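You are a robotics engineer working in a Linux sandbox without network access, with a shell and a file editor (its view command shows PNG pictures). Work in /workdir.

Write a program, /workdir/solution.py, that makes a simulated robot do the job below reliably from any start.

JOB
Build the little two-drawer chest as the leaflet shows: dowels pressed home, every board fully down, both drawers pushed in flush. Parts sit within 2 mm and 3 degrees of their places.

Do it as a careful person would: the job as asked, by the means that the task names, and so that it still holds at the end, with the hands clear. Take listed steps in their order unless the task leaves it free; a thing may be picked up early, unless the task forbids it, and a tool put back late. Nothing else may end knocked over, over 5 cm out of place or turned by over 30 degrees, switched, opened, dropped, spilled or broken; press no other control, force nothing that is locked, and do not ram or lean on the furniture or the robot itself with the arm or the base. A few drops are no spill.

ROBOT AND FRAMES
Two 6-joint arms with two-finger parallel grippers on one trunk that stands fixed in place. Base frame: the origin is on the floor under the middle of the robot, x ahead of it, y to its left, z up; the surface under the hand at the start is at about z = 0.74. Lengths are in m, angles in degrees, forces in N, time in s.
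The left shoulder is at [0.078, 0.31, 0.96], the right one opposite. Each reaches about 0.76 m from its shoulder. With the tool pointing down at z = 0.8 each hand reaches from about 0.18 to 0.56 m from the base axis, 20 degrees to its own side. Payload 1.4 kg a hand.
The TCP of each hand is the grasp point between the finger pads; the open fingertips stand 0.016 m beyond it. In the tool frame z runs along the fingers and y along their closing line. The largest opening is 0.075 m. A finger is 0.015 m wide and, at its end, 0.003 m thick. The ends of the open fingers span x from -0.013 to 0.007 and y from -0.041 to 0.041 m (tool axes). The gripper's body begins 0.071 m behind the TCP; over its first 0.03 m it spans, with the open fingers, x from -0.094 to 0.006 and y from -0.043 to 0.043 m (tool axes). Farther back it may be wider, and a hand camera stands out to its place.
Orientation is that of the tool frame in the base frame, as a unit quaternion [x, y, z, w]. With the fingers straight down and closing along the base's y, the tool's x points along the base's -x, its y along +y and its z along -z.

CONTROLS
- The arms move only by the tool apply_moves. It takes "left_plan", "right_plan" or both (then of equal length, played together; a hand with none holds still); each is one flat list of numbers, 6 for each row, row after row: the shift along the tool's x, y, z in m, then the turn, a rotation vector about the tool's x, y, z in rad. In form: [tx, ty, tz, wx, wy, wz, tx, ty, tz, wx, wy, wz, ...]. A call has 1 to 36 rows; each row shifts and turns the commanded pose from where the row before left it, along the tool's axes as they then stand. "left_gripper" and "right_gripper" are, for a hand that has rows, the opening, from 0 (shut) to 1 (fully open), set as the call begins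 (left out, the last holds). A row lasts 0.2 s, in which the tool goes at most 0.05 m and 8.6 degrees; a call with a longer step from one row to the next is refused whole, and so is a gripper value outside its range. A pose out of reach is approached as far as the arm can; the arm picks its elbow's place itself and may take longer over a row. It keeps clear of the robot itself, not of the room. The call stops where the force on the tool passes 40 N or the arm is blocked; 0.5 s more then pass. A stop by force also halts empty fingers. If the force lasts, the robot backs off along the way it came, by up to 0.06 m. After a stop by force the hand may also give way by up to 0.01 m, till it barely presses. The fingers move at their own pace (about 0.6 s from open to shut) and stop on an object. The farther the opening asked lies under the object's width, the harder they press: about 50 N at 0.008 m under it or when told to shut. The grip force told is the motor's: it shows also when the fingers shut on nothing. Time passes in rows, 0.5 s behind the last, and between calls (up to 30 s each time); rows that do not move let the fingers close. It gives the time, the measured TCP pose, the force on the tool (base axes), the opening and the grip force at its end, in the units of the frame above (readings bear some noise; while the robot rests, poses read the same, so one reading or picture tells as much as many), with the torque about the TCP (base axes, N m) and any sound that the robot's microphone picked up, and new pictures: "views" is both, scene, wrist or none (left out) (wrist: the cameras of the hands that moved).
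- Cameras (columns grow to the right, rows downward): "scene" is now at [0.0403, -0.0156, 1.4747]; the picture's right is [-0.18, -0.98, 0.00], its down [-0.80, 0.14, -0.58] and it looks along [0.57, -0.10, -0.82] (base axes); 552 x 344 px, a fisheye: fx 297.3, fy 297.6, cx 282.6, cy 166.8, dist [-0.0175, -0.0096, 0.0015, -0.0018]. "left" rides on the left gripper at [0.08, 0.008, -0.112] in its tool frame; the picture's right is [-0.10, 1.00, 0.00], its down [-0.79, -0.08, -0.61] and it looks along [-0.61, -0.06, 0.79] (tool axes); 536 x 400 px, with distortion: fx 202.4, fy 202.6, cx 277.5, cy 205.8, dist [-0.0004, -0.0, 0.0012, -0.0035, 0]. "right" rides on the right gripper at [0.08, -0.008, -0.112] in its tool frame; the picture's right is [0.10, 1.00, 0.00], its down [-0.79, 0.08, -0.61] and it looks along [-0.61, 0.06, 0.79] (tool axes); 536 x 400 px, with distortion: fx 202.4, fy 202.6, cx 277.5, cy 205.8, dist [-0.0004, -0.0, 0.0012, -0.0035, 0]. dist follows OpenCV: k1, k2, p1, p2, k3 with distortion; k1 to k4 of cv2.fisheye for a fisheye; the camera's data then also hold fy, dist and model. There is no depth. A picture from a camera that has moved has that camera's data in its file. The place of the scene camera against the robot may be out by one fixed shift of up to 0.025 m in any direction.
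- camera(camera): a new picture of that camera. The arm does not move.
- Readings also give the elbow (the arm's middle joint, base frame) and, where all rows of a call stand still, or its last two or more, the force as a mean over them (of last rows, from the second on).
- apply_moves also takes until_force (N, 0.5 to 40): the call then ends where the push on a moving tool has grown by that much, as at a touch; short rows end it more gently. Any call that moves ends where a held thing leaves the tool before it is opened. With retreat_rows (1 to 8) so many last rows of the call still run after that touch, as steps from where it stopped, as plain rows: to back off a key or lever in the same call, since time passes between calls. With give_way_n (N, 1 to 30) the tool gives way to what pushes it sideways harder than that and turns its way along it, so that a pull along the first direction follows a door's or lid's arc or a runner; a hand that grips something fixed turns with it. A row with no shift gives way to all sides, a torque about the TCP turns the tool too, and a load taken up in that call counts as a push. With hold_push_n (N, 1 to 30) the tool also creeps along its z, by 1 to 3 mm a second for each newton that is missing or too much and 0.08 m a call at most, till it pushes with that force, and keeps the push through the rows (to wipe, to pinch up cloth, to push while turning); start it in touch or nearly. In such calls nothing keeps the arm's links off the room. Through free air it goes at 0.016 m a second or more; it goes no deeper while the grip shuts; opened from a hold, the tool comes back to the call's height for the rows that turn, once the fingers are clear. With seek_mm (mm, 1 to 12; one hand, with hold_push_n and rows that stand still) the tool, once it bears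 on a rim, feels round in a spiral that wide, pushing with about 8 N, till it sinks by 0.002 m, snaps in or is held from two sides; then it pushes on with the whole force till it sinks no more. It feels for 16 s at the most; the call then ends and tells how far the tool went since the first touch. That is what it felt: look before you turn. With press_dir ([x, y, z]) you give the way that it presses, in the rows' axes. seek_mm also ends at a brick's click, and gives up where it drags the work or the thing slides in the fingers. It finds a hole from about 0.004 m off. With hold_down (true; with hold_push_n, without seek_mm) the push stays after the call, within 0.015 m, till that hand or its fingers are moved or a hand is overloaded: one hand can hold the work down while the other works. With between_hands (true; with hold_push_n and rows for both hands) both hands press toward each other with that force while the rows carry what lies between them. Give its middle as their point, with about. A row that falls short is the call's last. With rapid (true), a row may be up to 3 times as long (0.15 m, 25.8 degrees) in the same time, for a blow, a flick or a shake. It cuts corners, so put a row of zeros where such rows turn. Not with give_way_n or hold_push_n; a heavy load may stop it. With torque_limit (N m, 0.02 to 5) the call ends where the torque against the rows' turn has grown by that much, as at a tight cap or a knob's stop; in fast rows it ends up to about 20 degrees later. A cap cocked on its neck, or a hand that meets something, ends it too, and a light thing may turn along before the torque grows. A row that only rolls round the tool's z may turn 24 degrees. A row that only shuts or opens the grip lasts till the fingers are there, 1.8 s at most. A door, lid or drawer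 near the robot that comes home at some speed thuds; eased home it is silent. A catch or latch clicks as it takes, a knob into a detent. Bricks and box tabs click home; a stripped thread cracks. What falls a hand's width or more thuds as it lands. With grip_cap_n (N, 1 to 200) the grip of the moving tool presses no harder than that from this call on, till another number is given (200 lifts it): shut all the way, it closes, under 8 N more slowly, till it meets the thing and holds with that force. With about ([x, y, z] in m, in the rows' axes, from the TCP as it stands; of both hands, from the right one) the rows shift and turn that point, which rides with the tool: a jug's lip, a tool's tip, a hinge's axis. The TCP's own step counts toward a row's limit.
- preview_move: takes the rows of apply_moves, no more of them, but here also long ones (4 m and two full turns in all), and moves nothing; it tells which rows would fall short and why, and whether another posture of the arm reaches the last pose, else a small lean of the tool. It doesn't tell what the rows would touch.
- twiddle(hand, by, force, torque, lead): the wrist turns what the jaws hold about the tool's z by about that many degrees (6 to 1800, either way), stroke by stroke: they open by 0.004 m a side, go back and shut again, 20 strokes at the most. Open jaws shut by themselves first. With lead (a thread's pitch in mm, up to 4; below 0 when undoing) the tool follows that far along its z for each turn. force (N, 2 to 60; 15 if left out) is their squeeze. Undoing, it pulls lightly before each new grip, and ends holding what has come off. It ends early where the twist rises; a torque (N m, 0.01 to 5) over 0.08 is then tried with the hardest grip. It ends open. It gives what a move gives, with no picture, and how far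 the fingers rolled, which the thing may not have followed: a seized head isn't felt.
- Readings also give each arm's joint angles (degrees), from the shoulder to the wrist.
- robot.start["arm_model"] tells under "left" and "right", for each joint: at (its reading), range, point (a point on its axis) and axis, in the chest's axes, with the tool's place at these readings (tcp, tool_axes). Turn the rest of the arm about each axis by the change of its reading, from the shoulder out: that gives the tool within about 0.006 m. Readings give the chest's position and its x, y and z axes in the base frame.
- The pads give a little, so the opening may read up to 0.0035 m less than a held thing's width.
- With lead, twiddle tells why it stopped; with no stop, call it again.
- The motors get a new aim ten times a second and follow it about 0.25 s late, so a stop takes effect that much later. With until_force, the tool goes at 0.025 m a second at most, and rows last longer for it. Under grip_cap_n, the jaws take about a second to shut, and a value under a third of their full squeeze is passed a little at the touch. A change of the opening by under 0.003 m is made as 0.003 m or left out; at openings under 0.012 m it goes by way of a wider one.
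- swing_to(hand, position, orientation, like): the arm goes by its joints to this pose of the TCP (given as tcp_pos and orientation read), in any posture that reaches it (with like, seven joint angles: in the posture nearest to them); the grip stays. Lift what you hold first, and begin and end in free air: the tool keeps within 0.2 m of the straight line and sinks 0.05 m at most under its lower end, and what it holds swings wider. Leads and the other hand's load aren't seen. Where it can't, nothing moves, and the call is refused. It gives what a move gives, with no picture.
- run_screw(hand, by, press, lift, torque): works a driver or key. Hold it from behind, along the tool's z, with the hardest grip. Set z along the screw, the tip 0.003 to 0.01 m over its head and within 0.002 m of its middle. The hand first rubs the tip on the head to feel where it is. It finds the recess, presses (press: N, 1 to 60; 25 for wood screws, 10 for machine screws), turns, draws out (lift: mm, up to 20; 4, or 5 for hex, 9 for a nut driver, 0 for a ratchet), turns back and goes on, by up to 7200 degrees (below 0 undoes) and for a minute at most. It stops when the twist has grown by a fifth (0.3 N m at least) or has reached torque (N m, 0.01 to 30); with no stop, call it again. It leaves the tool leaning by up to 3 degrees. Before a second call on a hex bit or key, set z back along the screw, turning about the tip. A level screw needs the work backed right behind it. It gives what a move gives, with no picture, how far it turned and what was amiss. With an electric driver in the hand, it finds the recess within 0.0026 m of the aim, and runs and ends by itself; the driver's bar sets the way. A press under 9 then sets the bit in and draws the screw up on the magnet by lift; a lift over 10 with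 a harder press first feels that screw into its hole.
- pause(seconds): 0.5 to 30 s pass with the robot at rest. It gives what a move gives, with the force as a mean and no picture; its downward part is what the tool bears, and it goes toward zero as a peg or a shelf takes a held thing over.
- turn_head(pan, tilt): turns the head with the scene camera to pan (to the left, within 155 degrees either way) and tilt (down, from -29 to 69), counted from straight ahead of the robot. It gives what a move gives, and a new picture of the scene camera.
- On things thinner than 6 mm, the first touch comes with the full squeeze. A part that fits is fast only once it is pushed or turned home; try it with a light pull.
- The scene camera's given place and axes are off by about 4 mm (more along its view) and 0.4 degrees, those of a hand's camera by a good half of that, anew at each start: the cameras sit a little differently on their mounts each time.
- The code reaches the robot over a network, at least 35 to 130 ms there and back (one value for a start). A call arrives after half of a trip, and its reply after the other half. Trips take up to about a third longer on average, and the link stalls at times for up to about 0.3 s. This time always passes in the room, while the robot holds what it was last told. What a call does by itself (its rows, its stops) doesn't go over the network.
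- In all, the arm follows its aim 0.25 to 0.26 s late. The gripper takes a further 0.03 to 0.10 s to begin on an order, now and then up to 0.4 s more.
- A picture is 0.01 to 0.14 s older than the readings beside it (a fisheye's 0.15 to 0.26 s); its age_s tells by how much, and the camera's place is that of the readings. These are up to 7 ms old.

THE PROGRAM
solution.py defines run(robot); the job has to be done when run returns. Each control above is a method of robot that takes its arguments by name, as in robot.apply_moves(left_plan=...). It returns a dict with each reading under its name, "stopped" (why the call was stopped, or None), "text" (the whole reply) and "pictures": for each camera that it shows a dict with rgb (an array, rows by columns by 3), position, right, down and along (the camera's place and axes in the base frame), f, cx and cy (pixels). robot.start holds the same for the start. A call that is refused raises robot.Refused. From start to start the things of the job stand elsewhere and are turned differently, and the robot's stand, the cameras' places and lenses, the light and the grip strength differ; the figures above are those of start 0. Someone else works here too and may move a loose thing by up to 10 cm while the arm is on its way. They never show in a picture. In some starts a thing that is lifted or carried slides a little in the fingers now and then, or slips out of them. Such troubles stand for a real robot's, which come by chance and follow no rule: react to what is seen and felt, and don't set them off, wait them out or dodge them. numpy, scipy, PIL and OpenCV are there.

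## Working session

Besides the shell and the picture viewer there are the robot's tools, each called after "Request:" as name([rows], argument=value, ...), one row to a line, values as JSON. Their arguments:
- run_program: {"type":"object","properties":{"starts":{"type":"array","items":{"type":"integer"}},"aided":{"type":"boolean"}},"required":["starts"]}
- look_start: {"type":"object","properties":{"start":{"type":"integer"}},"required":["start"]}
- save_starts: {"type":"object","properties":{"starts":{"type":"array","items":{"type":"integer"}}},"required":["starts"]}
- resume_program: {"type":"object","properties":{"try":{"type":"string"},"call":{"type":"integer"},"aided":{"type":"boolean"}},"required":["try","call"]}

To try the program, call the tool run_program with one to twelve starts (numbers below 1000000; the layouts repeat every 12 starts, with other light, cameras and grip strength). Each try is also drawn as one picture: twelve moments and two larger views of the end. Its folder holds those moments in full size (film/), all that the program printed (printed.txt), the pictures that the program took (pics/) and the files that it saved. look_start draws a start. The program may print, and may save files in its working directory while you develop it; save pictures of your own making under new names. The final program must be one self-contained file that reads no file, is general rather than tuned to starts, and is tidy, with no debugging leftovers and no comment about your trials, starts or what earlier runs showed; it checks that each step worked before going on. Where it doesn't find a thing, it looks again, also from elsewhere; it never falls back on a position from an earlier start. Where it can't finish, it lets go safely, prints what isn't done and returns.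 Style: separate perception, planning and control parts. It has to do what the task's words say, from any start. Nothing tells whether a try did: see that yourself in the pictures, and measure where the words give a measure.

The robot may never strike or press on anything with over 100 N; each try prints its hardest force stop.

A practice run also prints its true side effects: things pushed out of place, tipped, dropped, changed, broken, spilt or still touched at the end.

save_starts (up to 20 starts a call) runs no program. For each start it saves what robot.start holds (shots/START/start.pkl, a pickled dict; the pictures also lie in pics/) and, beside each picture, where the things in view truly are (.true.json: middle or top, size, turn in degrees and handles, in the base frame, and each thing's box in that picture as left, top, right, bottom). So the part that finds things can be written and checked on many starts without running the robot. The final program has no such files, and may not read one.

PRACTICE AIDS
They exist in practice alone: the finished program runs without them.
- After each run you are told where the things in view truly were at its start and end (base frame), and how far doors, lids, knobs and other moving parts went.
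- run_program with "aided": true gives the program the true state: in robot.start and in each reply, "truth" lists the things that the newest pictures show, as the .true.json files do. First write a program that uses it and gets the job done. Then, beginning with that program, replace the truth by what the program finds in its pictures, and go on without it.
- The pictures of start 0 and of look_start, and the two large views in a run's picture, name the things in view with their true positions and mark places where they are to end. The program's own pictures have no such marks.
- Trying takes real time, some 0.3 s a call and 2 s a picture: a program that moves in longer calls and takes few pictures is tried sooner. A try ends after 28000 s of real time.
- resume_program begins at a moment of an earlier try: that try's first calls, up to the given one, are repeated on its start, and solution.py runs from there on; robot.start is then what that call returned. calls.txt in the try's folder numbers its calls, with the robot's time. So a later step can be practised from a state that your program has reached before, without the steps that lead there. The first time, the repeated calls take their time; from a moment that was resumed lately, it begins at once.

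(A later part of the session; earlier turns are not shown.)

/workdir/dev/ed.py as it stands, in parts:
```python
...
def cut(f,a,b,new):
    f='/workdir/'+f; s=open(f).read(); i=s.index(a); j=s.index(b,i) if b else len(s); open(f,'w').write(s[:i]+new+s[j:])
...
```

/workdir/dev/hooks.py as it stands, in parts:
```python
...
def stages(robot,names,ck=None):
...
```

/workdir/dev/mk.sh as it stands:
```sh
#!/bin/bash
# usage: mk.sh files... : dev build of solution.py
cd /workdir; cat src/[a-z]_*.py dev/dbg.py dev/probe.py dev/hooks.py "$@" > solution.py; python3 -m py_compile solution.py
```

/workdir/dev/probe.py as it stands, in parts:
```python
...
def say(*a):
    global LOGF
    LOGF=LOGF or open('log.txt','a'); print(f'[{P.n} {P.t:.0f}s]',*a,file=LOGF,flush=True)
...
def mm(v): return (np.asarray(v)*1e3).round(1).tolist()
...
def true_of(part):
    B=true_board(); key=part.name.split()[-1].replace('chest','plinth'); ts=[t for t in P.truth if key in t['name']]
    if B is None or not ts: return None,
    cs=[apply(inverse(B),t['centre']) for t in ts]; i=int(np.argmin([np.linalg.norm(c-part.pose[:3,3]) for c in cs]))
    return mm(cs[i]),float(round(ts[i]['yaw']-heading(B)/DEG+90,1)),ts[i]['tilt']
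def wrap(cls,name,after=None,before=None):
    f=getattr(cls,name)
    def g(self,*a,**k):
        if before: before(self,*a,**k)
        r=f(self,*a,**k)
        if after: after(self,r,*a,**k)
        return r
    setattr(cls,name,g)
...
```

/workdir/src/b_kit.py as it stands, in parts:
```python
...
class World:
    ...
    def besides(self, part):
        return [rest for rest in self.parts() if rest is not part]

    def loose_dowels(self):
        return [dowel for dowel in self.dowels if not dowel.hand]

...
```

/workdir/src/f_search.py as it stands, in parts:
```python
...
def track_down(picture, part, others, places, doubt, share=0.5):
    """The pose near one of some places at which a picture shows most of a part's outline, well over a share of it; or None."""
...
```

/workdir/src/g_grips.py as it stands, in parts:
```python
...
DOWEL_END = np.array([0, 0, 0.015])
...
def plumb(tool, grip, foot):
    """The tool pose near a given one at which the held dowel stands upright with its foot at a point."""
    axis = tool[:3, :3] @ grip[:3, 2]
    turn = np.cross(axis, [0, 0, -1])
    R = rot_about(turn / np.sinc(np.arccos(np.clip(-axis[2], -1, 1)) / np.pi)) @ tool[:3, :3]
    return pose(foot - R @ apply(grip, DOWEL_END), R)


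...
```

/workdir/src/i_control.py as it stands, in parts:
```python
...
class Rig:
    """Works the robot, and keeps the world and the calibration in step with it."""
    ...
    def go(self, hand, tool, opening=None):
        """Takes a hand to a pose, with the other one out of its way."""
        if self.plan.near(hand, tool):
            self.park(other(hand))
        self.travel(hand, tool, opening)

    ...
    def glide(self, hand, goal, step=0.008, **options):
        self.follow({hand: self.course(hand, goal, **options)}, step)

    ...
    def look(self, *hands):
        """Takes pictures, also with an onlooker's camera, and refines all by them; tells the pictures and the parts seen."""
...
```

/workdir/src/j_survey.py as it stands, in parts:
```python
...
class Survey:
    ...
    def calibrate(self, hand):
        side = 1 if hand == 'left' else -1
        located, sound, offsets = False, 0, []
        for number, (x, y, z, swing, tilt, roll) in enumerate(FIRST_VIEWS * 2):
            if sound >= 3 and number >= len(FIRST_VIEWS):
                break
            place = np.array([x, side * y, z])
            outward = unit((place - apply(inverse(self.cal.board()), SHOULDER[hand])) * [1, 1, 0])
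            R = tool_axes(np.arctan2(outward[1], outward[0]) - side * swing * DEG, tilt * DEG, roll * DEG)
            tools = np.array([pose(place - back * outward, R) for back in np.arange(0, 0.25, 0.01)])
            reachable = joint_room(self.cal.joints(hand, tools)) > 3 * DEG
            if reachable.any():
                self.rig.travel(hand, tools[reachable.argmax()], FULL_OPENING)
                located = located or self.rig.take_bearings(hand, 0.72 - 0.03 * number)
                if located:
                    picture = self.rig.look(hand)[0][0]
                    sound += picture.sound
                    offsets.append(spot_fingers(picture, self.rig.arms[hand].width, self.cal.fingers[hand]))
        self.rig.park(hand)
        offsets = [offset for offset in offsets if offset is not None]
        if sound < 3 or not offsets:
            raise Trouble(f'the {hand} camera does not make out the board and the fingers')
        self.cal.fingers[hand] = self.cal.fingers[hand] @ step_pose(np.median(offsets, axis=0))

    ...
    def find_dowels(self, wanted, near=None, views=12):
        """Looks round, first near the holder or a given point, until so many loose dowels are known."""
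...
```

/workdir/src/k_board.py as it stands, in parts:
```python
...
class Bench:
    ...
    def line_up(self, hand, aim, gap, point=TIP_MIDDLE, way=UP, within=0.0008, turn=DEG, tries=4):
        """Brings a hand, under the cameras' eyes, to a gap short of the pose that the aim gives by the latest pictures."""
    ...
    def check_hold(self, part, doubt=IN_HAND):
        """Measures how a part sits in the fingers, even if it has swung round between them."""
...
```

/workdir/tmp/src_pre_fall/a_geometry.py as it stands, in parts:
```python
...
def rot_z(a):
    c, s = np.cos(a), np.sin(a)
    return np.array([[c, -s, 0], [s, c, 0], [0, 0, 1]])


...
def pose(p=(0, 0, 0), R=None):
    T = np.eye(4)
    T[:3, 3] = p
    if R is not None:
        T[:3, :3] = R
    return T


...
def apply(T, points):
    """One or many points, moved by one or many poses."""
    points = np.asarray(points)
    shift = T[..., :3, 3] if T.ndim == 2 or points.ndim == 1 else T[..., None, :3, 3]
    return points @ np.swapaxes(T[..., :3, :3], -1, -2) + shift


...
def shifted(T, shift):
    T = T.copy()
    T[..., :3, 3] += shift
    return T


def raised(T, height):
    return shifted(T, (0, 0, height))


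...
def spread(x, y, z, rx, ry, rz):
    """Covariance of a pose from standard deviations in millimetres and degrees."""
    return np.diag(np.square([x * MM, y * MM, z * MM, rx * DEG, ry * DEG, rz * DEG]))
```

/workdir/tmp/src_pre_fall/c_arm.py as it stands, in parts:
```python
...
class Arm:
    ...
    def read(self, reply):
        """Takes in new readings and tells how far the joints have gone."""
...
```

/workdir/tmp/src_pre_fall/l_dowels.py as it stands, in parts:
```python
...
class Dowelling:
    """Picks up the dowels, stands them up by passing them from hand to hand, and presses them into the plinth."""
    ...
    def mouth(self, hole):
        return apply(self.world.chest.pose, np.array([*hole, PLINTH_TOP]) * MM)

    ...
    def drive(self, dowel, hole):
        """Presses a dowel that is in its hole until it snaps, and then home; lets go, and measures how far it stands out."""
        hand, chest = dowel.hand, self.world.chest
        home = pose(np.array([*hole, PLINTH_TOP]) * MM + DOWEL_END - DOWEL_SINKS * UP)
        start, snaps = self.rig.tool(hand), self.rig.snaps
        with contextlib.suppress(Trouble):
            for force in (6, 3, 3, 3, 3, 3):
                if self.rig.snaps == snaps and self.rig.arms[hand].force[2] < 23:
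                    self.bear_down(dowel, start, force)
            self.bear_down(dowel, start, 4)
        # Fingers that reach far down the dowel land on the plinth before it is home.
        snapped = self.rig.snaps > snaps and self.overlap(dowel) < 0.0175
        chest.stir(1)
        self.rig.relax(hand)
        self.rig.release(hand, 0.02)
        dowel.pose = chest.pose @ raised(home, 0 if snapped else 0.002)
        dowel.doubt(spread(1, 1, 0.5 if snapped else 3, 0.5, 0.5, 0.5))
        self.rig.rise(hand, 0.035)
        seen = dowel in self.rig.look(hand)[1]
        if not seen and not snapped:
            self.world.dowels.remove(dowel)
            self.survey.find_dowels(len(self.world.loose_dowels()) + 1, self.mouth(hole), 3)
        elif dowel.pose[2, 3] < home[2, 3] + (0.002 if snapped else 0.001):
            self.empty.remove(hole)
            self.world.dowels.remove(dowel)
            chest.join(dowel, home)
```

View /tmp/a.png

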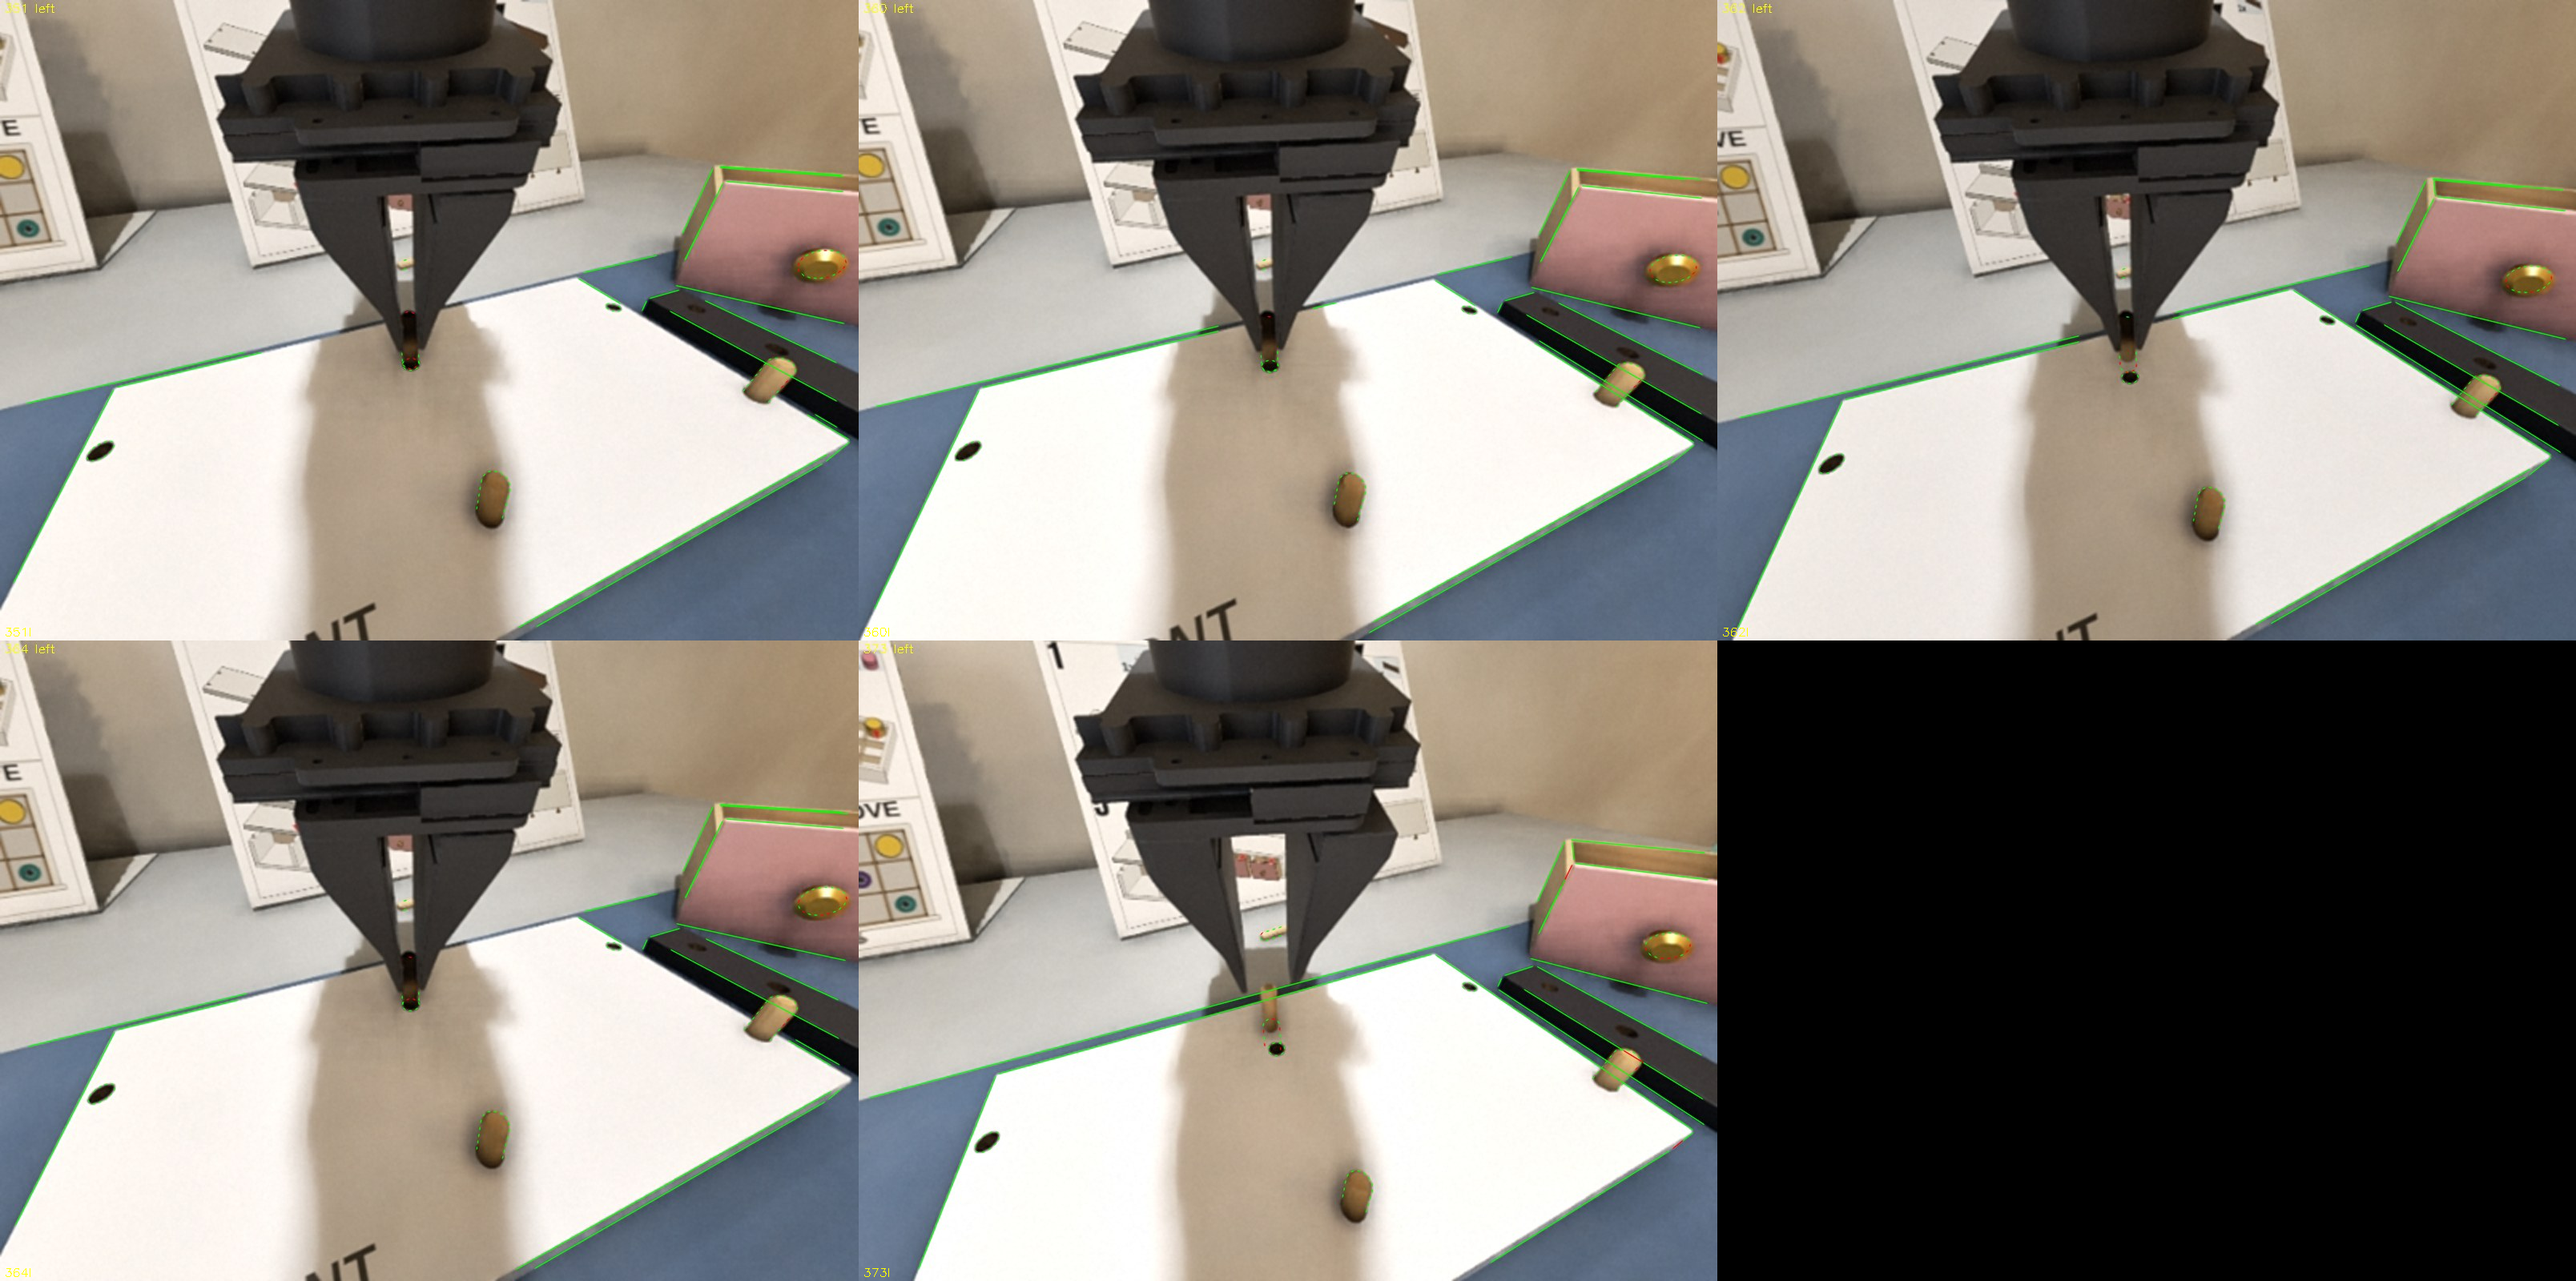

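```bash
cd /workdir; cat > /tmp/e.py <<'EOF'
exec(open('dev/ed.py').read())
cut(L,'''        seen = dowel in self.rig.look(hand)[1]
''','''        elif dowel.pose[2, 3] < home''','''        picture = self.rig.look(hand)[0][0]
        if not snapped and not self.trace(dowel, picture, hole):
            self.world.dowels.remove(dowel)
            self.survey.find_dowels(len(self.world.loose_dowels()) + 1, self.mouth(hole), 3)
''')
open(L,'a').write('''
    def trace(self, dowel, picture, hole):
        """Finds a dowel that has not snapped in, in its hole or standing beside it, and tells if it is at either place."""
        steps = np.arange(-0.016, 0.017, 0.004)
        beside = [pose(self.mouth(hole) + DOWEL_END + (x, y, 0)) for x, y in itertools.product(steps, steps)]
        place = track_down(picture, dowel, self.world.besides(dowel), [dowel.pose, *beside], spread(2, 2, 0.3, 1, 1, 1), 0.3)
        if place is not None:
            dowel.pose = place
        return place is not None
''')
EOF
python3 /tmp/e.py; tail -32 src/l_dowels.py; sed -n 1,99p src/b_kit.py; cat dev/hooks.py | head -150
```

```text
        home = pose(np.array([*hole, PLINTH_TOP]) * MM + DOWEL_END - DOWEL_SINKS * UP)
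        start, snaps = self.rig.tool(hand), self.rig.snaps
        with contextlib.suppress(Trouble):
            for force in (6, 3, 3, 3, 3, 3):
                if self.rig.snaps == snaps and self.rig.arms[hand].force[2] < 23:
                    self.bear_down(dowel, start, force)
            self.bear_down(dowel, start, 4)
        # Fingers that reach far down the dowel land on the plinth before it is home.
        snapped = self.rig.snaps > snaps and self.overlap(dowel) < 0.0175
        chest.stir(1)
        self.rig.relax(hand)
        self.rig.release(hand, 0.02)
        dowel.pose = chest.pose @ raised(home, 0 if snapped else 0.002)
        dowel.doubt(spread(1, 1, 0.5 if snapped else 3, 0.5, 0.5, 0.5))
        self.rig.rise(hand, 0.035)
        picture = self.rig.look(hand)[0][0]
        if not snapped and not self.trace(dowel, picture, hole):
            self.world.dowels.remove(dowel)
            self.survey.find_dowels(len(self.world.loose_dowels()) + 1, self.mouth(hole), 3)
        elif dowel.pose[2, 3] < home[2, 3] + (0.002 if snapped else 0.001):
            self.empty.remove(hole)
            self.world.dowels.remove(dowel)
            chest.join(dowel, home)

    def trace(self, dowel, picture, hole):
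        """Finds a dowel that has not snapped in, in its hole or standing beside it, and tells if it is at either place."""
        steps = np.arange(-0.016, 0.017, 0.004)
        beside = [pose(self.mouth(hole) + DOWEL_END + (x, y, 0)) for x, y in itertools.product(steps, steps)]
        place = track_down(picture, dowel, self.world.besides(dowel), [dowel.pose, *beside], spread(2, 2, 0.3, 1, 1, 1), 0.3)
        if place is not None:
            dowel.pose = place
        return place is not None


# ======================================================================================
# The kit: shapes of the parts, in millimetres, each in its own frame
# ======================================================================================

OTHER, WHITE, BLUE, WOOD, PINK, BLACK, BROWN, GREY = range(8)
RESTING = spread(1.5, 1.5, 0.1, 0.05, 0.05, 0.8)


class Part:
    """A rigid thing, and where it is.

    Its outline comes from boxes and from round pieces (pins, holes); the bulk lists further
    boxes that only take up room.  The play is the covariance of the ways in which it can shift.
    A held part has a hand, and a grip: its pose in that tool's frame; if it is only to be set
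    down elsewhere, that place is its errand.  A part that has been put on the chest has that
    for its base, until it is found to be home.  A fallen one is to be set upright first.
    """

    def __init__(self, name, boxes=(), rounds=(), bulk=(), at=None, edges=True):
        self.name = name
        self.boxes, self.bulk = ([(np.array(b[0:6:2]) * MM, np.array(b[1:6:2]) * MM, b[6]) for b in group]
                                 for group in (boxes, bulk))
        self.rounds = [(points * MM, colour) for points, colour in rounds]
        self.edges = edges
        self.pose = self.taken_from = np.eye(4) if at is None else at
        self.cov, self.play = spread(0.4, 0.4, 0.2, 0.1, 0.1, 0.2), RESTING
        self.hand = self.grip = self.errand = self.base = None
        self.home = self.lost = self.fallen = False

    def doubt(self, play, frame=None):
        """Sets how uncertain the pose is, along and about the axes of a frame (or of the board, at the part)."""
        local = inverse(self.pose) @ (pose(self.pose[:3, 3]) if frame is None else frame)
        turn = np.kron(np.eye(2), local[:3, :3])
        turn[:3, 3:] = np.cross(local[:3, 3], local[:3, :3].T).T
        self.cov = self.play = turn @ play @ turn.T

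    def stir(self, size):
        """Allows for the part having shifted by so many times its play."""
        self.cov = self.cov + size ** 2 * self.play

    def rest(self, level):
        """Takes the part to stand upright on a level."""
        self.pose, self.fallen = pose([*self.pose[:2, 3], level], rot_z(heading(self.pose))), False
        self.doubt(RESTING)

    def at(self, place):
        """A copy at another pose."""
        twin = copy.copy(self)
        twin.pose = place
        return twin

    def middle(self):
        """The middle of its first box, in its own frame."""
        return np.mean(self.boxes[0][:2], axis=0)

    def shell(self, spacing=0.015):
        """Points all over the part, in its own frame."""
        return np.vstack([surface(lo, hi, spacing) for lo, hi, _ in self.boxes + self.bulk])


def turned(profile, x=0.0, y=0.0):
    """Points on an upright round piece; the profile lists (height, radius)."""
    a = np.arange(16) * np.pi / 8
    return np.vstack([np.c_[x + r * np.cos(a), y + r * np.sin(a), np.full(16, z)] for z, r in profile])


PEGS = (-42, 30)
PLINTH_TOP = 17
HOLES = [(x, y) for y in (-127.5, 0, 127.5) for x in PEGS]
HOLDER_Y = -178
HOLDER_HOLES = [(x, HOLDER_Y) for x in (-100, -60, -20, 20, 60, 100)]
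UPRIGHTS = {'partition': (54.2, 185, 0), 'right side': (67.5, 232, -127.5), 'left side': (67.5, 279, 127.5)}
BACK_Y = 322
RACKS = [(y, 40, 8) for _, y, _ in UPRIGHTS.values()] + [(BACK_Y, 75, 2)]
TABLE = -9
RAILS = (-150, -50)


def make_board():
    """The work board with all that is fixed to it: a dowel holder, rails and clips."""
    rails = [(*RAILS, y - 6, y + 6, 0, 25, BLACK) for y in (-70, 70)]
    clips = [(a * x - 8, a * x + 8, y + b * (half + 3) - 3, y + b * (half + 3) + 3, 0, 16, BLACK)
             for y, x, half in RACKS for a in (-1, 1) for b in (-1, 1)]
    boxes = [(-180, 180, -350.3, 350.3, -8, -0.7, BLUE), (-120, 120, -193.3, -163, 0.5, 11.3, BLACK)]
    return Part('work board', boxes, bulk=rails + clips)


class Chest(Part):
    """The plinth with all that has come home on it; its frame is under the plinth's middle."""

    def __init__(self):
        holes = [(turned([(PLINTH_TOP, 4.2)], x, y), BLACK) for x, y in HOLES]
        super().__init__('chest', [(-67.4, 67.4, -134.8, 134.8, 2.5, 16.8, WHITE)], holes, at=pose((0.085, 0, 0)))

    def join(self, part, place):
        """Makes a part a piece of the chest, at a place in its frame."""
        boxes, bulk = ([(*np.sort(apply(place, [lo, hi]), axis=0), colour) for lo, hi, colour in group]
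def show(d): return mm(d.pose[:3,3])
def pose_txt(T): return mm(T[:3,3]),(rotvec(T[:3,:3])/DEG).round(1).tolist()
def desc(part,T): return mm(apply(T,[part.middle()[0],0,0.0425])),(Rotation.from_matrix(T[:3,:3]).as_euler('ZYX')/DEG).round().tolist(),round(np.arccos(min(T[2,2],1))/DEG)
def rel(s,p): return pose_txt(inverse(s.world.chest.pose)@p.pose)
def hooks():
    for n in ('lay_out','hand_over','insert','drive'):
        wrap(Dowelling,n,before=lambda s,*a,n=n:say('==',n,*[(d.hand,mm(d.grip[:3,3]),d.grip[:3,2].round(2).tolist(),mm(s.overlap(d))) for d in a[:1]],*a[1:2]))
    for n in ('pick','nudge'):
        wrap(Dowelling,n,before=lambda s,d,c,*a,n=n:say('==',n,show(d),true_of(d)[0],c.hand,round(c.score,1),*a,'known',len(s.world.loose_dowels()),'empty',len(s.empty)))
    wrap(Survey,'find_dowels',lambda s,r,*a,**k:say('dowels',[(show(d),true_of(d)[0]) for d in s.world.loose_dowels()]))
    wrap(Rig,'set_fingers',lambda s,r,h,o,**k:say('fingers',h[0],mm(o),mm(r),'tip',mm(apply(s.tool(h),TIP_MIDDLE))))
    wrap(Rig,'press',lambda s,r,h,*a,**k:say('press',h[0],a,r,P.force[h],mm(apply(s.tool(h),TIP_MIDDLE)),[pose_txt(d.pose) for d in s.world.parts() if d.hand]))
    def bd(s,r,d,start,f):
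        foot=apply(d.pose,DOWEL_END); h=min(s.empty,key=lambda h:np.linalg.norm(s.mouth(h)-foot))
        say('bear',d.hand[0],f,'foot',mm(foot-s.mouth(h)),'tilt',(d.pose[:2,2]/DEG).round(1).tolist(),P.force[d.hand],s.rig.snaps,'true',true_of(d),true_of(s.world.chest))
    wrap(Dowelling,'bear_down',bd)
    def lk(s,r,*h):
        if 'insert' in [sys._getframe(i).f_code.co_name for i in (2,3)] and sys._getframe(2).f_code.co_name in ('insert','g'):
            d=s.world.load(h[0]); foot=apply(inverse(s.world.chest.pose)@d.pose,DOWEL_END)/MM; hole=min(HOLES,key=lambda h:np.linalg.norm(foot[:2]-h))
            say('entry',d.hand[0],(foot-[*hole,17]).round(1).tolist(),'tilt',(d.pose[:2,2]/DEG).round(1).tolist(),P.force[d.hand],true_of(d),true_of(s.world.chest))
    wrap(Rig,'look',lk)
    wrap(Bench,'take',before=lambda s,p,c,*a:say('== take',p.name,pose_txt(p.pose),true_of(p),c.hand,round(c.score,1),mm(c.tool[:3,3]),c.tool[:3,2].round(2)))
    wrap(Bench,'pass_on',before=lambda s,p,c,T:say('== pass_on',pose_txt(T),p.name,c.hand,round(c.score,1),mm(c.tool[:3,3]),c.tool[:3,2].round(2)))
    wrap(Bench,'set_down',before=lambda s,p,T:say('== set_down',p.name,pose_txt(T)))
    wrap(Bench,'hover',lambda s,r,p,*a,**k:say('hover',p.name,rel(s,p),true_of(p),'q',(s.rig.arms[p.hand].q/DEG).round().tolist()))
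    wrap(Bench,'push_down',before=lambda s,p,f:say('== push_down',mm(p),f))
    wrap(Carcass,'misfit',lambda s,r,p,*a:say('== misfit',p.name,mm(r),rel(s,p),true_of(p),'chest',pose_txt(s.chest.pose),true_of(s.chest)))
    wrap(Carcass,'lower',lambda s,r,p,pl,h,*a:say('lower',p.name,mm(h),'stays',mm(r),rel(s,p),P.force[p.hand]))
    wrap(Planner,'vantage',lambda s,r,h,p,*a:say('vantage',h[0],p.name,mm(r[1]),r[0] is not None and mm((r[0]@inverse(s.cal.fingers[h]))[:3,3])))
    wrap(Survey,'relocate',lambda s,r:say('== relocated',[(p.name,pose_txt(p.pose)) for p in s.world.drawers+[s.world.top]]),lambda s:say('== relocate',[p.name for p in s.world.parts() if p.lost]))
    wrap(Drawers,'push',before=lambda s,p,proud:say('== push',mm(proud),rel(s,p),true_of(p),true_of(s.chest)))
    wrap(Drawers,'pull',before=lambda s,p:say('== pull',rel(s,p),true_of(p),true_of(s.chest)))
    wrap(Chest,'join',before=lambda s,p,T:say('== join',p.name,pose_txt(inverse(s.pose)@p.pose),true_of(p),pose_txt(s.pose),true_of(s)))
    wrap(Bench,'slide_board',lambda s,r,g:say('== slid',mm(g[:2,3]),mm(s.cal.board()[:2,3]),true_board() is not None and pose_txt(true_board())))
    wrap(Rig,'glide',lambda s,r,h,*a,**k:[say('glide',d.name,pose_txt(inverse(s.world.chest.pose)@d.pose) if d.name=='drawer' else mm(apply(inverse(s.world.chest.pose)@d.pose,BACK_FEET)-np.array([0.057,0,0.092])),P.force[h]) for d in s.world.parts() if d.hand==h and d.name in ('drawer','back') and len(a)>1 and a[1]<0.005])
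    wrap(Rig,'follow',lambda s,r,paths,*a,**k:len(paths)==2 and s.world.room and say('both',[mm(s.tool(h)[:3,3]) for h in HANDS],P.force))
    wrap(Rig,'move',lambda s,r,h,*a,**k:r or say('wary',h[0],mm(s.tool(h)[:3,3])))
    wrap(Job,'next_stop',lambda s,r,g,*a:say('next_stop',mm(g[:2,3]),r is not None and mm(r[:2,3]),[round(s.rig.plan.handle(h,np.eye(4)).score,1) for h in HANDS]))
    wrap(Job,'recover',before=lambda s:say('== recover','' if sys.exc_info()[0] is Trouble else traceback.format_exc()))
    wrap(Survey,'recognise',lambda s,r,pic,p,*a:say('== recognise',p.name,pic.hand,r,pose_txt(p.pose),true_of(p)))
    wrap(Survey,'find_upright',lambda s,r,p:say('== found',p.name,not p.lost,desc(p,p.pose),true_of(p)))
    wrap(Planner,'salvage',lambda s,c,p:say('== salvage',c and (c.hand,round(c.score,1),mm(c.opening),'tip',mm(apply(c.tool,TIP_MIDDLE)),c.tool[:3,2].round(2).tolist(),(p.pose@c.tool)[:3,2].round(2).tolist())))
    wrap(Planner,'shove',lambda s,c,p:say('== shove',c and (c.hand,round(c.score,1),mm(apply(c.tool,TIP_MIDDLE)),mm(apply(c.end,TIP_MIDDLE)),c.tool[:3,2].round(2).tolist())))
    wrap(Righting,'pick_up',lambda s,r,p,c:say('== picked',desc(p,p.pose),true_of(p),'tip',mm(apply(inverse(p.grip),TIP_MIDDLE)),p.grip[2,:3].round(2).tolist()))
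    wrap(Survey,'scene',lambda s,r:say('== scene',mm((r[1]-s.cal.board())[:2,3]-s.scene_error[:2])))
    wrap(Survey,'still_there',lambda s,r,d:say('== still_there',show(d),r))
    wrap(Rig,'forget_command',before=lambda s,*h:len(h)==1 and sys._getframe(2).f_code.co_name=='move' and say('DESYNC',h,((s.arms[h[0]].command-s.arms[h[0]].q)/DEG).round(1)))
def stages(robot,names,ck=None):
    instrument(robot); hooks(); name=''
    try:
        job=load(ck) if ck else Job(P)
        if not ck: job.survey.begin()
        for name in names:
            (getattr(job,name) if isinstance(name,str) else lambda:name(job))(); name=getattr(name,'__name__',name); keep(job,name); print(name,P.n,round(P.t),end='; ')
    except Exception: say(traceback.format_exc()); print('FAILED',name,traceback.format_exc()[-200:])
    finally: finish()
```

```bash
cd /workdir; cat > dev/y9.py <<'EOF'
_insert=Dowelling.insert; DONE=set()
def insert(s,dowel,hole,choice):
    k=len(s.empty)
    if k in DONE or k%3==1: return _insert(s,dowel,hole,choice)
    DONE.add(k)
    if k%3==2:
        say('== deaf'); old=Rig.call
        def call(rig,*a,**kw):
            n=rig.snaps
            try: return old(rig,*a,**kw)
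            finally: rig.snaps=n
        Rig.call=call
        try: return _insert(s,dowel,hole,choice)
        finally: Rig.call=old
    a=np.random.default_rng(P.n).uniform(-1.2,1.2)+(np.pi if k==3 else 0); off=0.0085*rot_z(a)[:,0]
    if abs(hole[1])>100: off[1]=-np.sign(hole[1])*abs(off[1])
    say('== spoil',mm(off)); hand=dowel.hand
    aim=lambda:shifted(plumb(choice.tool,dowel.grip,s.mouth(hole)),off)
    s.rig.go(hand,raised(choice.tool,0.025)); s.check_hold(dowel); foot=apply(dowel.grip,DOWEL_END)
    s.bench.line_up(hand,aim,0.004,foot,tries=4); s.rig.glide(hand,raised(aim(),-0.005),0.002,point=foot)
    return s.drive(dowel,hole)
Dowelling.insert=insert
wrap(Dowelling,'trace',lambda s,r,d,p,h:say('== trace',r,mm(d.pose[:3,3]),true_of(d),'mouth',mm(s.mouth(h))))
wrap(Rig,'take_bearings',lambda s,r,*a:say('== bearings',a,r))
def run(robot): stages(robot,['set_dowels'])
EOF
dev/mk.sh dev/y9.py
```

```text
(no output)
```

Request:
run_program(starts=[210,211,214,216], aided=true)

```text
start 210: the program ran to its end; ended at 3681 s after 1512 calls; force stops 0; side effects: none; picture: runs/049_start210/film.png
truly, at the start (base frame, m): chest plinth middle [0.588, -0.048, 0.757], turned -92.0 degrees; chest side middle [0.512, 0.234, 0.791], turned -92.0 degrees; chest partition middle [0.503, 0.14, 0.791], turned -92.0 degrees; chest side middle [0.511, 0.187, 0.791], turned -92.0 degrees; hardboard back middle [0.514, 0.277, 0.786], turned -2.0 degrees; chest top middle [0.403, -0.041, 0.794], turned -92.0 degrees; trinket drawer middle [0.401, -0.335, 0.785], turned -156.0 degrees; trinket drawer middle [0.58, -0.328, 0.785], turned -92.0 degrees; fluted dowel middle [0.42, -0.194, 0.753], turned 112.0 degrees; fluted dowel middle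 [0.537, -0.196, 0.753], turned 50.0 degrees; fluted dowel middle [0.682, -0.267, 0.75], turned -33.0 degrees; purple t-shirt middle [0.529, 0.457, 0.773], its own corners (two of the hem, then the upper outer ends) [[0.551, 0.401, 0.741], [0.504, 0.451, 0.741], [0.54, 0.563, 0.744], [0.565, 0.485, 0.741]], the middle of its top edge [0.559, 0.47, 0.802], 18% lying open; blue work board middle [0.503, -0.045, 0.757], turned -92.0 degrees
truly, at the end (base frame, m): chest plinth middle [0.464, -0.024, 0.757], turned -72.0 degrees; chest side middle [0.417, 0.236, 0.791], turned -92.0 degrees; chest partition middle [0.407, 0.141, 0.791], turned -92.0 degrees; chest side middle [0.416, 0.189, 0.791], turned -92.0 degrees; hardboard back middle [0.418, 0.279, 0.786], turned -2.0 degrees; chest top middle [0.311, -0.04, 0.794], turned -92.0 degrees; trinket drawer middle [0.311, -0.334, 0.785], turned -155.0 degrees; trinket drawer middle [0.461, -0.355, 0.785], turned -112.0 degrees; fluted dowel middle [0.531, -0.136, 0.77], turned -100.0 degrees; fluted dowel middle [0.393, -0.07, 0.753], turned -20.0 degrees; fluted dowel middle [0.463, 0.122, 0.753], turned -72.0 degrees; fluted dowel middle [0.462, -0.158, 0.77], turned -150.0 degrees; fluted dowel middle [0.435, 0.128, 0.764], turned -41.0 degrees; chest leaflet middle [0.851, -0.092, 0.873], turned -96.0 degrees; blue work board middle [0.409, -0.043, 0.757], turned -92.0 degrees; purple t-shirt middle [0.529, 0.457, 0.773], its own corners (two of the hem, then the upper outer ends) [[0.551, 0.401, 0.741], [0.504, 0.451, 0.741], [0.54, 0.563, 0.744], [0.565, 0.485, 0.741]], the middle of its top edge [0.559, 0.47, 0.802], 18% lying open
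Trying again: the left fingers have missed their hold
Trying again: the dowel has not found its hole
Trying again: the dowel has not found its hole
Trying again: stopped in row 8 (left hand): the held thing left the tool
Trying again: the left fingers have missed their hold
Trying again: no loose dowel can be taken
Trying again: no loose dowel can be taken
Trying again: no loose dowel can be taken
Trying again: no loose dowel can be taken
Trying again: no loose dowel can be taken
Trying again: no loose dowel can be taken
Trying again: no loose dowel can be taken
Trying again: no loose dowel can be taken
Trying again: no loose dowel can be taken
Trying again: no loose dowel can be taken
Trying again: no loose dowel can be taken
Trying again: no loose dowel can be taken
Trying again: no loose dowel can be taken
Trying again: no loose dowel can be taken
Trying again: no loose dowel can be taken
Trying again: no loose dowel can be taken
Trying again: no loose dowel can be taken
Trying again: no loose dowel can be taken
Trying again: no loose dowel can be taken
FAILED set_dowels 
    return self.take_next()
           ~~~~~~~~~~~~~~^^
  File "solution.py", line 2785, in take_next
    raise Trouble('no loose dowel can be taken')
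<run_path>.Trouble: no loose dowel can be taken

calls 1512 t 3680.8 cpu 537

start 211: the program ran to its end; ended at 1404 s after 697 calls; force stops 0; side effects: none; picture: runs/049_start211/film.png
truly, at the start (base frame, m): chest plinth middle [0.571, 0.168, 0.757], turned -89.0 degrees; chest side middle [0.483, 0.446, 0.791], turned -89.0 degrees; chest partition middle [0.477, 0.352, 0.791], turned -89.0 degrees; chest side middle [0.483, 0.399, 0.791], turned -89.0 degrees; hardboard back middle [0.482, 0.489, 0.786], turned 1.0 degrees; chest top middle [0.386, 0.166, 0.794], turned -89.0 degrees; trinket drawer middle [0.404, -0.114, 0.785], turned -89.0 degrees; trinket drawer middle [0.607, -0.119, 0.785], turned -146.0 degrees; fluted dowel middle [0.395, -0.045, 0.753], turned 62.0 degrees; fluted dowel middle [0.483, 0.054, 0.753], turned 76.0 degrees; fluted dowel middle [0.678, 0.116, 0.744], turned 14.0 degrees; fluted dowel middle [0.416, -0.034, 0.753], turned 76.0 degrees; blue work board middle [0.486, 0.167, 0.757], turned -89.0 degrees; folded teal t-shirt middle [0.51, -0.383, 0.771], turned -89.0 degrees; folded teal t-shirt middle [0.518, -0.378, 0.75], turned -91.0 degrees
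truly, at the end (base frame, m): chest plinth middle [0.492, 0.167, 0.757], turned -89.0 degrees; chest side middle [0.404, 0.446, 0.791], turned -90.0 degrees; chest partition middle [0.398, 0.352, 0.791], turned -90.0 degrees; chest side middle [0.405, 0.399, 0.791], turned -90.0 degrees; hardboard back middle [0.404, 0.489, 0.786], turned 0.0 degrees; chest top middle [0.275, 0.196, 0.794], turned -89.0 degrees; trinket drawer middle [0.324, -0.158, 0.785], turned -89.0 degrees; trinket drawer middle [0.524, -0.12, 0.785], turned -146.0 degrees; fluted dowel middle [0.522, 0.167, 0.77], turned 165.0 degrees; fluted dowel middle [0.45, 0.166, 0.77], turned 171.0 degrees; fluted dowel middle [0.452, 0.039, 0.77], turned 50.0 degrees; fluted dowel middle [0.52, 0.295, 0.77], turned -117.0 degrees; fluted dowel middle [0.524, 0.04, 0.77], turned -136.0 degrees; fluted dowel middle [0.448, 0.294, 0.77], turned -142.0 degrees; blue work board middle [0.405, 0.167, 0.757], turned -90.0 degrees; folded teal t-shirt middle [0.51, -0.383, 0.771], turned -89.0 degrees
Trying again: the left fingers have missed their hold
Trying again: no loose dowel can be taken
set_dowels 697 1404; calls 697 t 1404.2 cpu 79

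start 214: the program ran to its end; ended at 1227 s after 530 calls; force stops 1, the hardest at 40 N; side effects: none; picture: runs/049_start214/film.png
truly, at the start (base frame, m): chest plinth middle [0.585, -0.05, 0.757], turned -90.0 degrees; chest side middle [0.5, 0.229, 0.791], turned -90.0 degrees; chest partition middle [0.493, 0.135, 0.791], turned -90.0 degrees; chest side middle [0.5, 0.182, 0.791], turned -90.0 degrees; hardboard back middle [0.5, 0.272, 0.786], turned 0.0 degrees; chest top middle [0.4, -0.05, 0.794], turned -90.0 degrees; trinket drawer middle [0.397, -0.354, 0.785], turned -157.0 degrees; trinket drawer middle [0.687, -0.346, 0.785], turned -104.0 degrees; fluted dowel middle [0.416, -0.201, 0.753], turned -71.0 degrees; fluted dowel middle [0.44, -0.228, 0.767], turned -90.0 degrees; fluted dowel middle [0.498, -0.277, 0.753], turned -57.0 degrees; fluted dowel middle [0.557, -0.292, 0.753], turned -79.0 degrees; fluted dowel middle [0.707, -0.133, 0.744], turned -21.0 degrees; purple t-shirt middle [0.529, 0.457, 0.773], its own corners (two of the hem, then the upper outer ends) [[0.551, 0.401, 0.741], [0.504, 0.451, 0.741], [0.54, 0.563, 0.744], [0.565, 0.485, 0.741]], the middle of its top edge [0.559, 0.47, 0.802], 18% lying open; blue work board middle [0.5, -0.05, 0.757], turned -90.0 degrees; folded teal t-shirt middle [0.51, -0.583, 0.771], turned -89.0 degrees
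truly, at the end (base frame, m): chest plinth middle [0.443, -0.051, 0.795], turned -48.0 degrees; chest side middle [0.424, 0.23, 0.791], turned -89.0 degrees; chest partition middle [0.419, 0.136, 0.791], turned -89.0 degrees; chest side middle [0.425, 0.183, 0.791], turned -89.0 degrees; hardboard back middle [0.424, 0.273, 0.786], turned 1.0 degrees; chest top middle [0.28, -0.063, 0.794], turned -87.0 degrees; trinket drawer middle [0.328, -0.354, 0.785], turned -157.0 degrees; trinket drawer middle [0.627, -0.341, 0.784], turned -106.0 degrees; fluted dowel middle [0.346, -0.202, 0.753], turned -71.0 degrees; fluted dowel middle [0.501, -0.172, 0.787], turned 180.0 degrees; fluted dowel middle [0.707, -0.133, 0.744], turned -21.0 degrees; folded teal t-shirt middle [0.51, -0.583, 0.771], turned -89.0 degrees; folded teal t-shirt middle [0.518, -0.578, 0.75], turned -91.0 degrees; purple t-shirt middle [0.529, 0.457, 0.773], its own corners (two of the hem, then the upper outer ends) [[0.551, 0.401, 0.741], [0.504, 0.451, 0.741], [0.54, 0.563, 0.744], [0.565, 0.485, 0.741]], the middle of its top edge [0.559, 0.47, 0.802], 18% lying open
Trying again: stopped in row 4 (left hand): the force on the tool passed its limit at 40 N (the readings are from after the stop)
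Trying again: the left fingers have missed their hold
Trying again: the chest is nowhere to be seen
Trying again: the chest is nowhere to be seen
Trying again: the chest is nowhere to be seen
Trying again: the chest is nowhere to be seen
Trying again: the chest is nowhere to be seen
Trying again: the chest is nowhere to be seen
Trying again: the chest is nowhere to be seen
Trying again: the chest is nowhere to be seen
Trying again: the chest is nowhere to be seen
Trying again: the chest is nowhere to be seen
Trying again: the chest is nowhere to be seen
Trying again: the chest is nowhere to be seen
Trying again: the chest is nowhere to be seen
Trying again: the chest is nowhere to be seen
Trying again: the chest is nowhere to be seen
Trying again: the chest is nowhere to be seen
Trying again: the chest is nowhere to be seen
Trying again: the chest is nowhere to be seen
Trying again: the chest is nowhere to be seen
Trying again: the chest is nowhere to be seen
Trying again: the chest is nowhere to be seen
Trying again: the chest is nowhere to be seen
FAILED set_dowels .py", line 3615, in g
    r=f(self,*a,**k)
  File "solution.py", line 2318, in relocate
    raise Trouble(f'the {part.name} is nowhere to be seen')
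<run_path>.Trouble: the chest is nowhere to be seen

calls 530 t 1226.8 cpu 185

start 216: the program ran to its end; ended at 1116 s after 467 calls; force stops 0; side effects: none; picture: runs/049_start216/film.png
truly, at the start (base frame, m): chest plinth middle [0.62, 0.015, 0.757], turned -90.0 degrees; chest side middle [0.535, 0.294, 0.791], turned -90.0 degrees; chest partition middle [0.528, 0.2, 0.791], turned -90.0 degrees; chest side middle [0.535, 0.247, 0.791], turned -90.0 degrees; hardboard back middle [0.535, 0.337, 0.786], turned 0.0 degrees; chest top middle [0.435, 0.015, 0.794], turned -90.0 degrees; trinket drawer middle [0.451, -0.265, 0.785], turned -90.0 degrees; trinket drawer middle [0.623, -0.265, 0.785], turned -90.0 degrees; fluted dowel middle [0.51, -0.143, 0.753], turned 88.0 degrees; fluted dowel middle [0.46, -0.189, 0.753], turned 73.0 degrees; fluted dowel middle [0.709, -0.187, 0.753], turned 15.0 degrees; fluted dowel middle [0.67, -0.186, 0.753], turned -4.0 degrees; fluted dowel middle [0.737, -0.126, 0.744], turned 5.0 degrees; fluted dowel middle [0.534, -0.136, 0.753], turned 57.0 degrees; blue work board middle [0.535, 0.015, 0.757], turned -90.0 degrees; purple t-shirt middle [0.579, 0.557, 0.773], its own corners (two of the hem, then the upper outer ends) [[0.601, 0.501, 0.741], [0.554, 0.551, 0.741], [0.59, 0.663, 0.744], [0.615, 0.585, 0.741]], the middle of its top edge [0.609, 0.57, 0.802], 18% lying open
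truly, at the end (base frame, m): chest plinth middle [0.567, -0.225, 0.8], turned -121.0 degrees; chest side middle [0.429, 0.292, 0.791], turned -90.0 degrees; chest partition middle [0.422, 0.198, 0.791], turned -90.0 degrees; chest side middle [0.429, 0.245, 0.791], turned -90.0 degrees; hardboard back middle [0.429, 0.335, 0.786], turned 0.0 degrees; chest top middle [0.328, 0.013, 0.794], turned -90.0 degrees; trinket drawer middle [0.343, -0.267, 0.785], turned -90.0 degrees; trinket drawer middle [0.664, -0.154, 0.776], turned -82.0 degrees; fluted dowel middle [0.402, -0.142, 0.753], turned 88.0 degrees; fluted dowel middle [0.568, -0.093, 0.753], turned 4.0 degrees; fluted dowel middle [0.593, -0.096, 0.829], turned -17.0 degrees; fluted dowel middle [0.428, -0.136, 0.753], turned 57.0 degrees; folded teal t-shirt middle [0.56, -0.485, 0.771], turned -89.0 degrees; purple t-shirt middle [0.579, 0.557, 0.773], its own corners (two of the hem, then the upper outer ends) [[0.601, 0.501, 0.741], [0.554, 0.551, 0.741], [0.59, 0.663, 0.744], [0.615, 0.585, 0.741]], the middle of its top edge [0.609, 0.57, 0.802], 18% lying open; folded teal t-shirt middle [0.568, -0.481, 0.75], turned -91.0 degrees
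Trying again: the right fingers have missed their hold
Trying again: the chest is nowhere to be seen
Trying again: the chest is nowhere to be seen
Trying again: the chest is nowhere to be seen
Trying again: the chest is nowhere to be seen
Trying again: the chest is nowhere to be seen
Trying again: the chest is nowhere to be seen
Trying again: the chest is nowhere to be seen
Trying again: the chest is nowhere to be seen
Trying again: the chest is nowhere to be seen
Trying again: the chest is nowhere to be seen
Trying again: the chest is nowhere to be seen
Trying again: the chest is nowhere to be seen
Trying again: the chest is nowhere to be seen
Trying again: the chest is nowhere to be seen
Trying again: the chest is nowhere to be seen
Trying again: the chest is nowhere to be seen
Trying again: the chest is nowhere to be seen
Trying again: the chest is nowhere to be seen
Trying again: the chest is nowhere to be seen
Trying again: stopped in row 10 (right hand): the held thing left the tool
Trying again: the chest is nowhere to be seen
Trying again: the chest is nowhere to be seen
Trying again: the chest is nowhere to be seen
FAILED set_dowels .py", line 3615, in g
    r=f(self,*a,**k)
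  File "solution.py", line 2318, in relocate
    raise Trouble(f'the {part.name} is nowhere to be seen')
<run_path>.Trouble: the chest is nowhere to be seen

calls 467 t 1116.2 cpu 199
```

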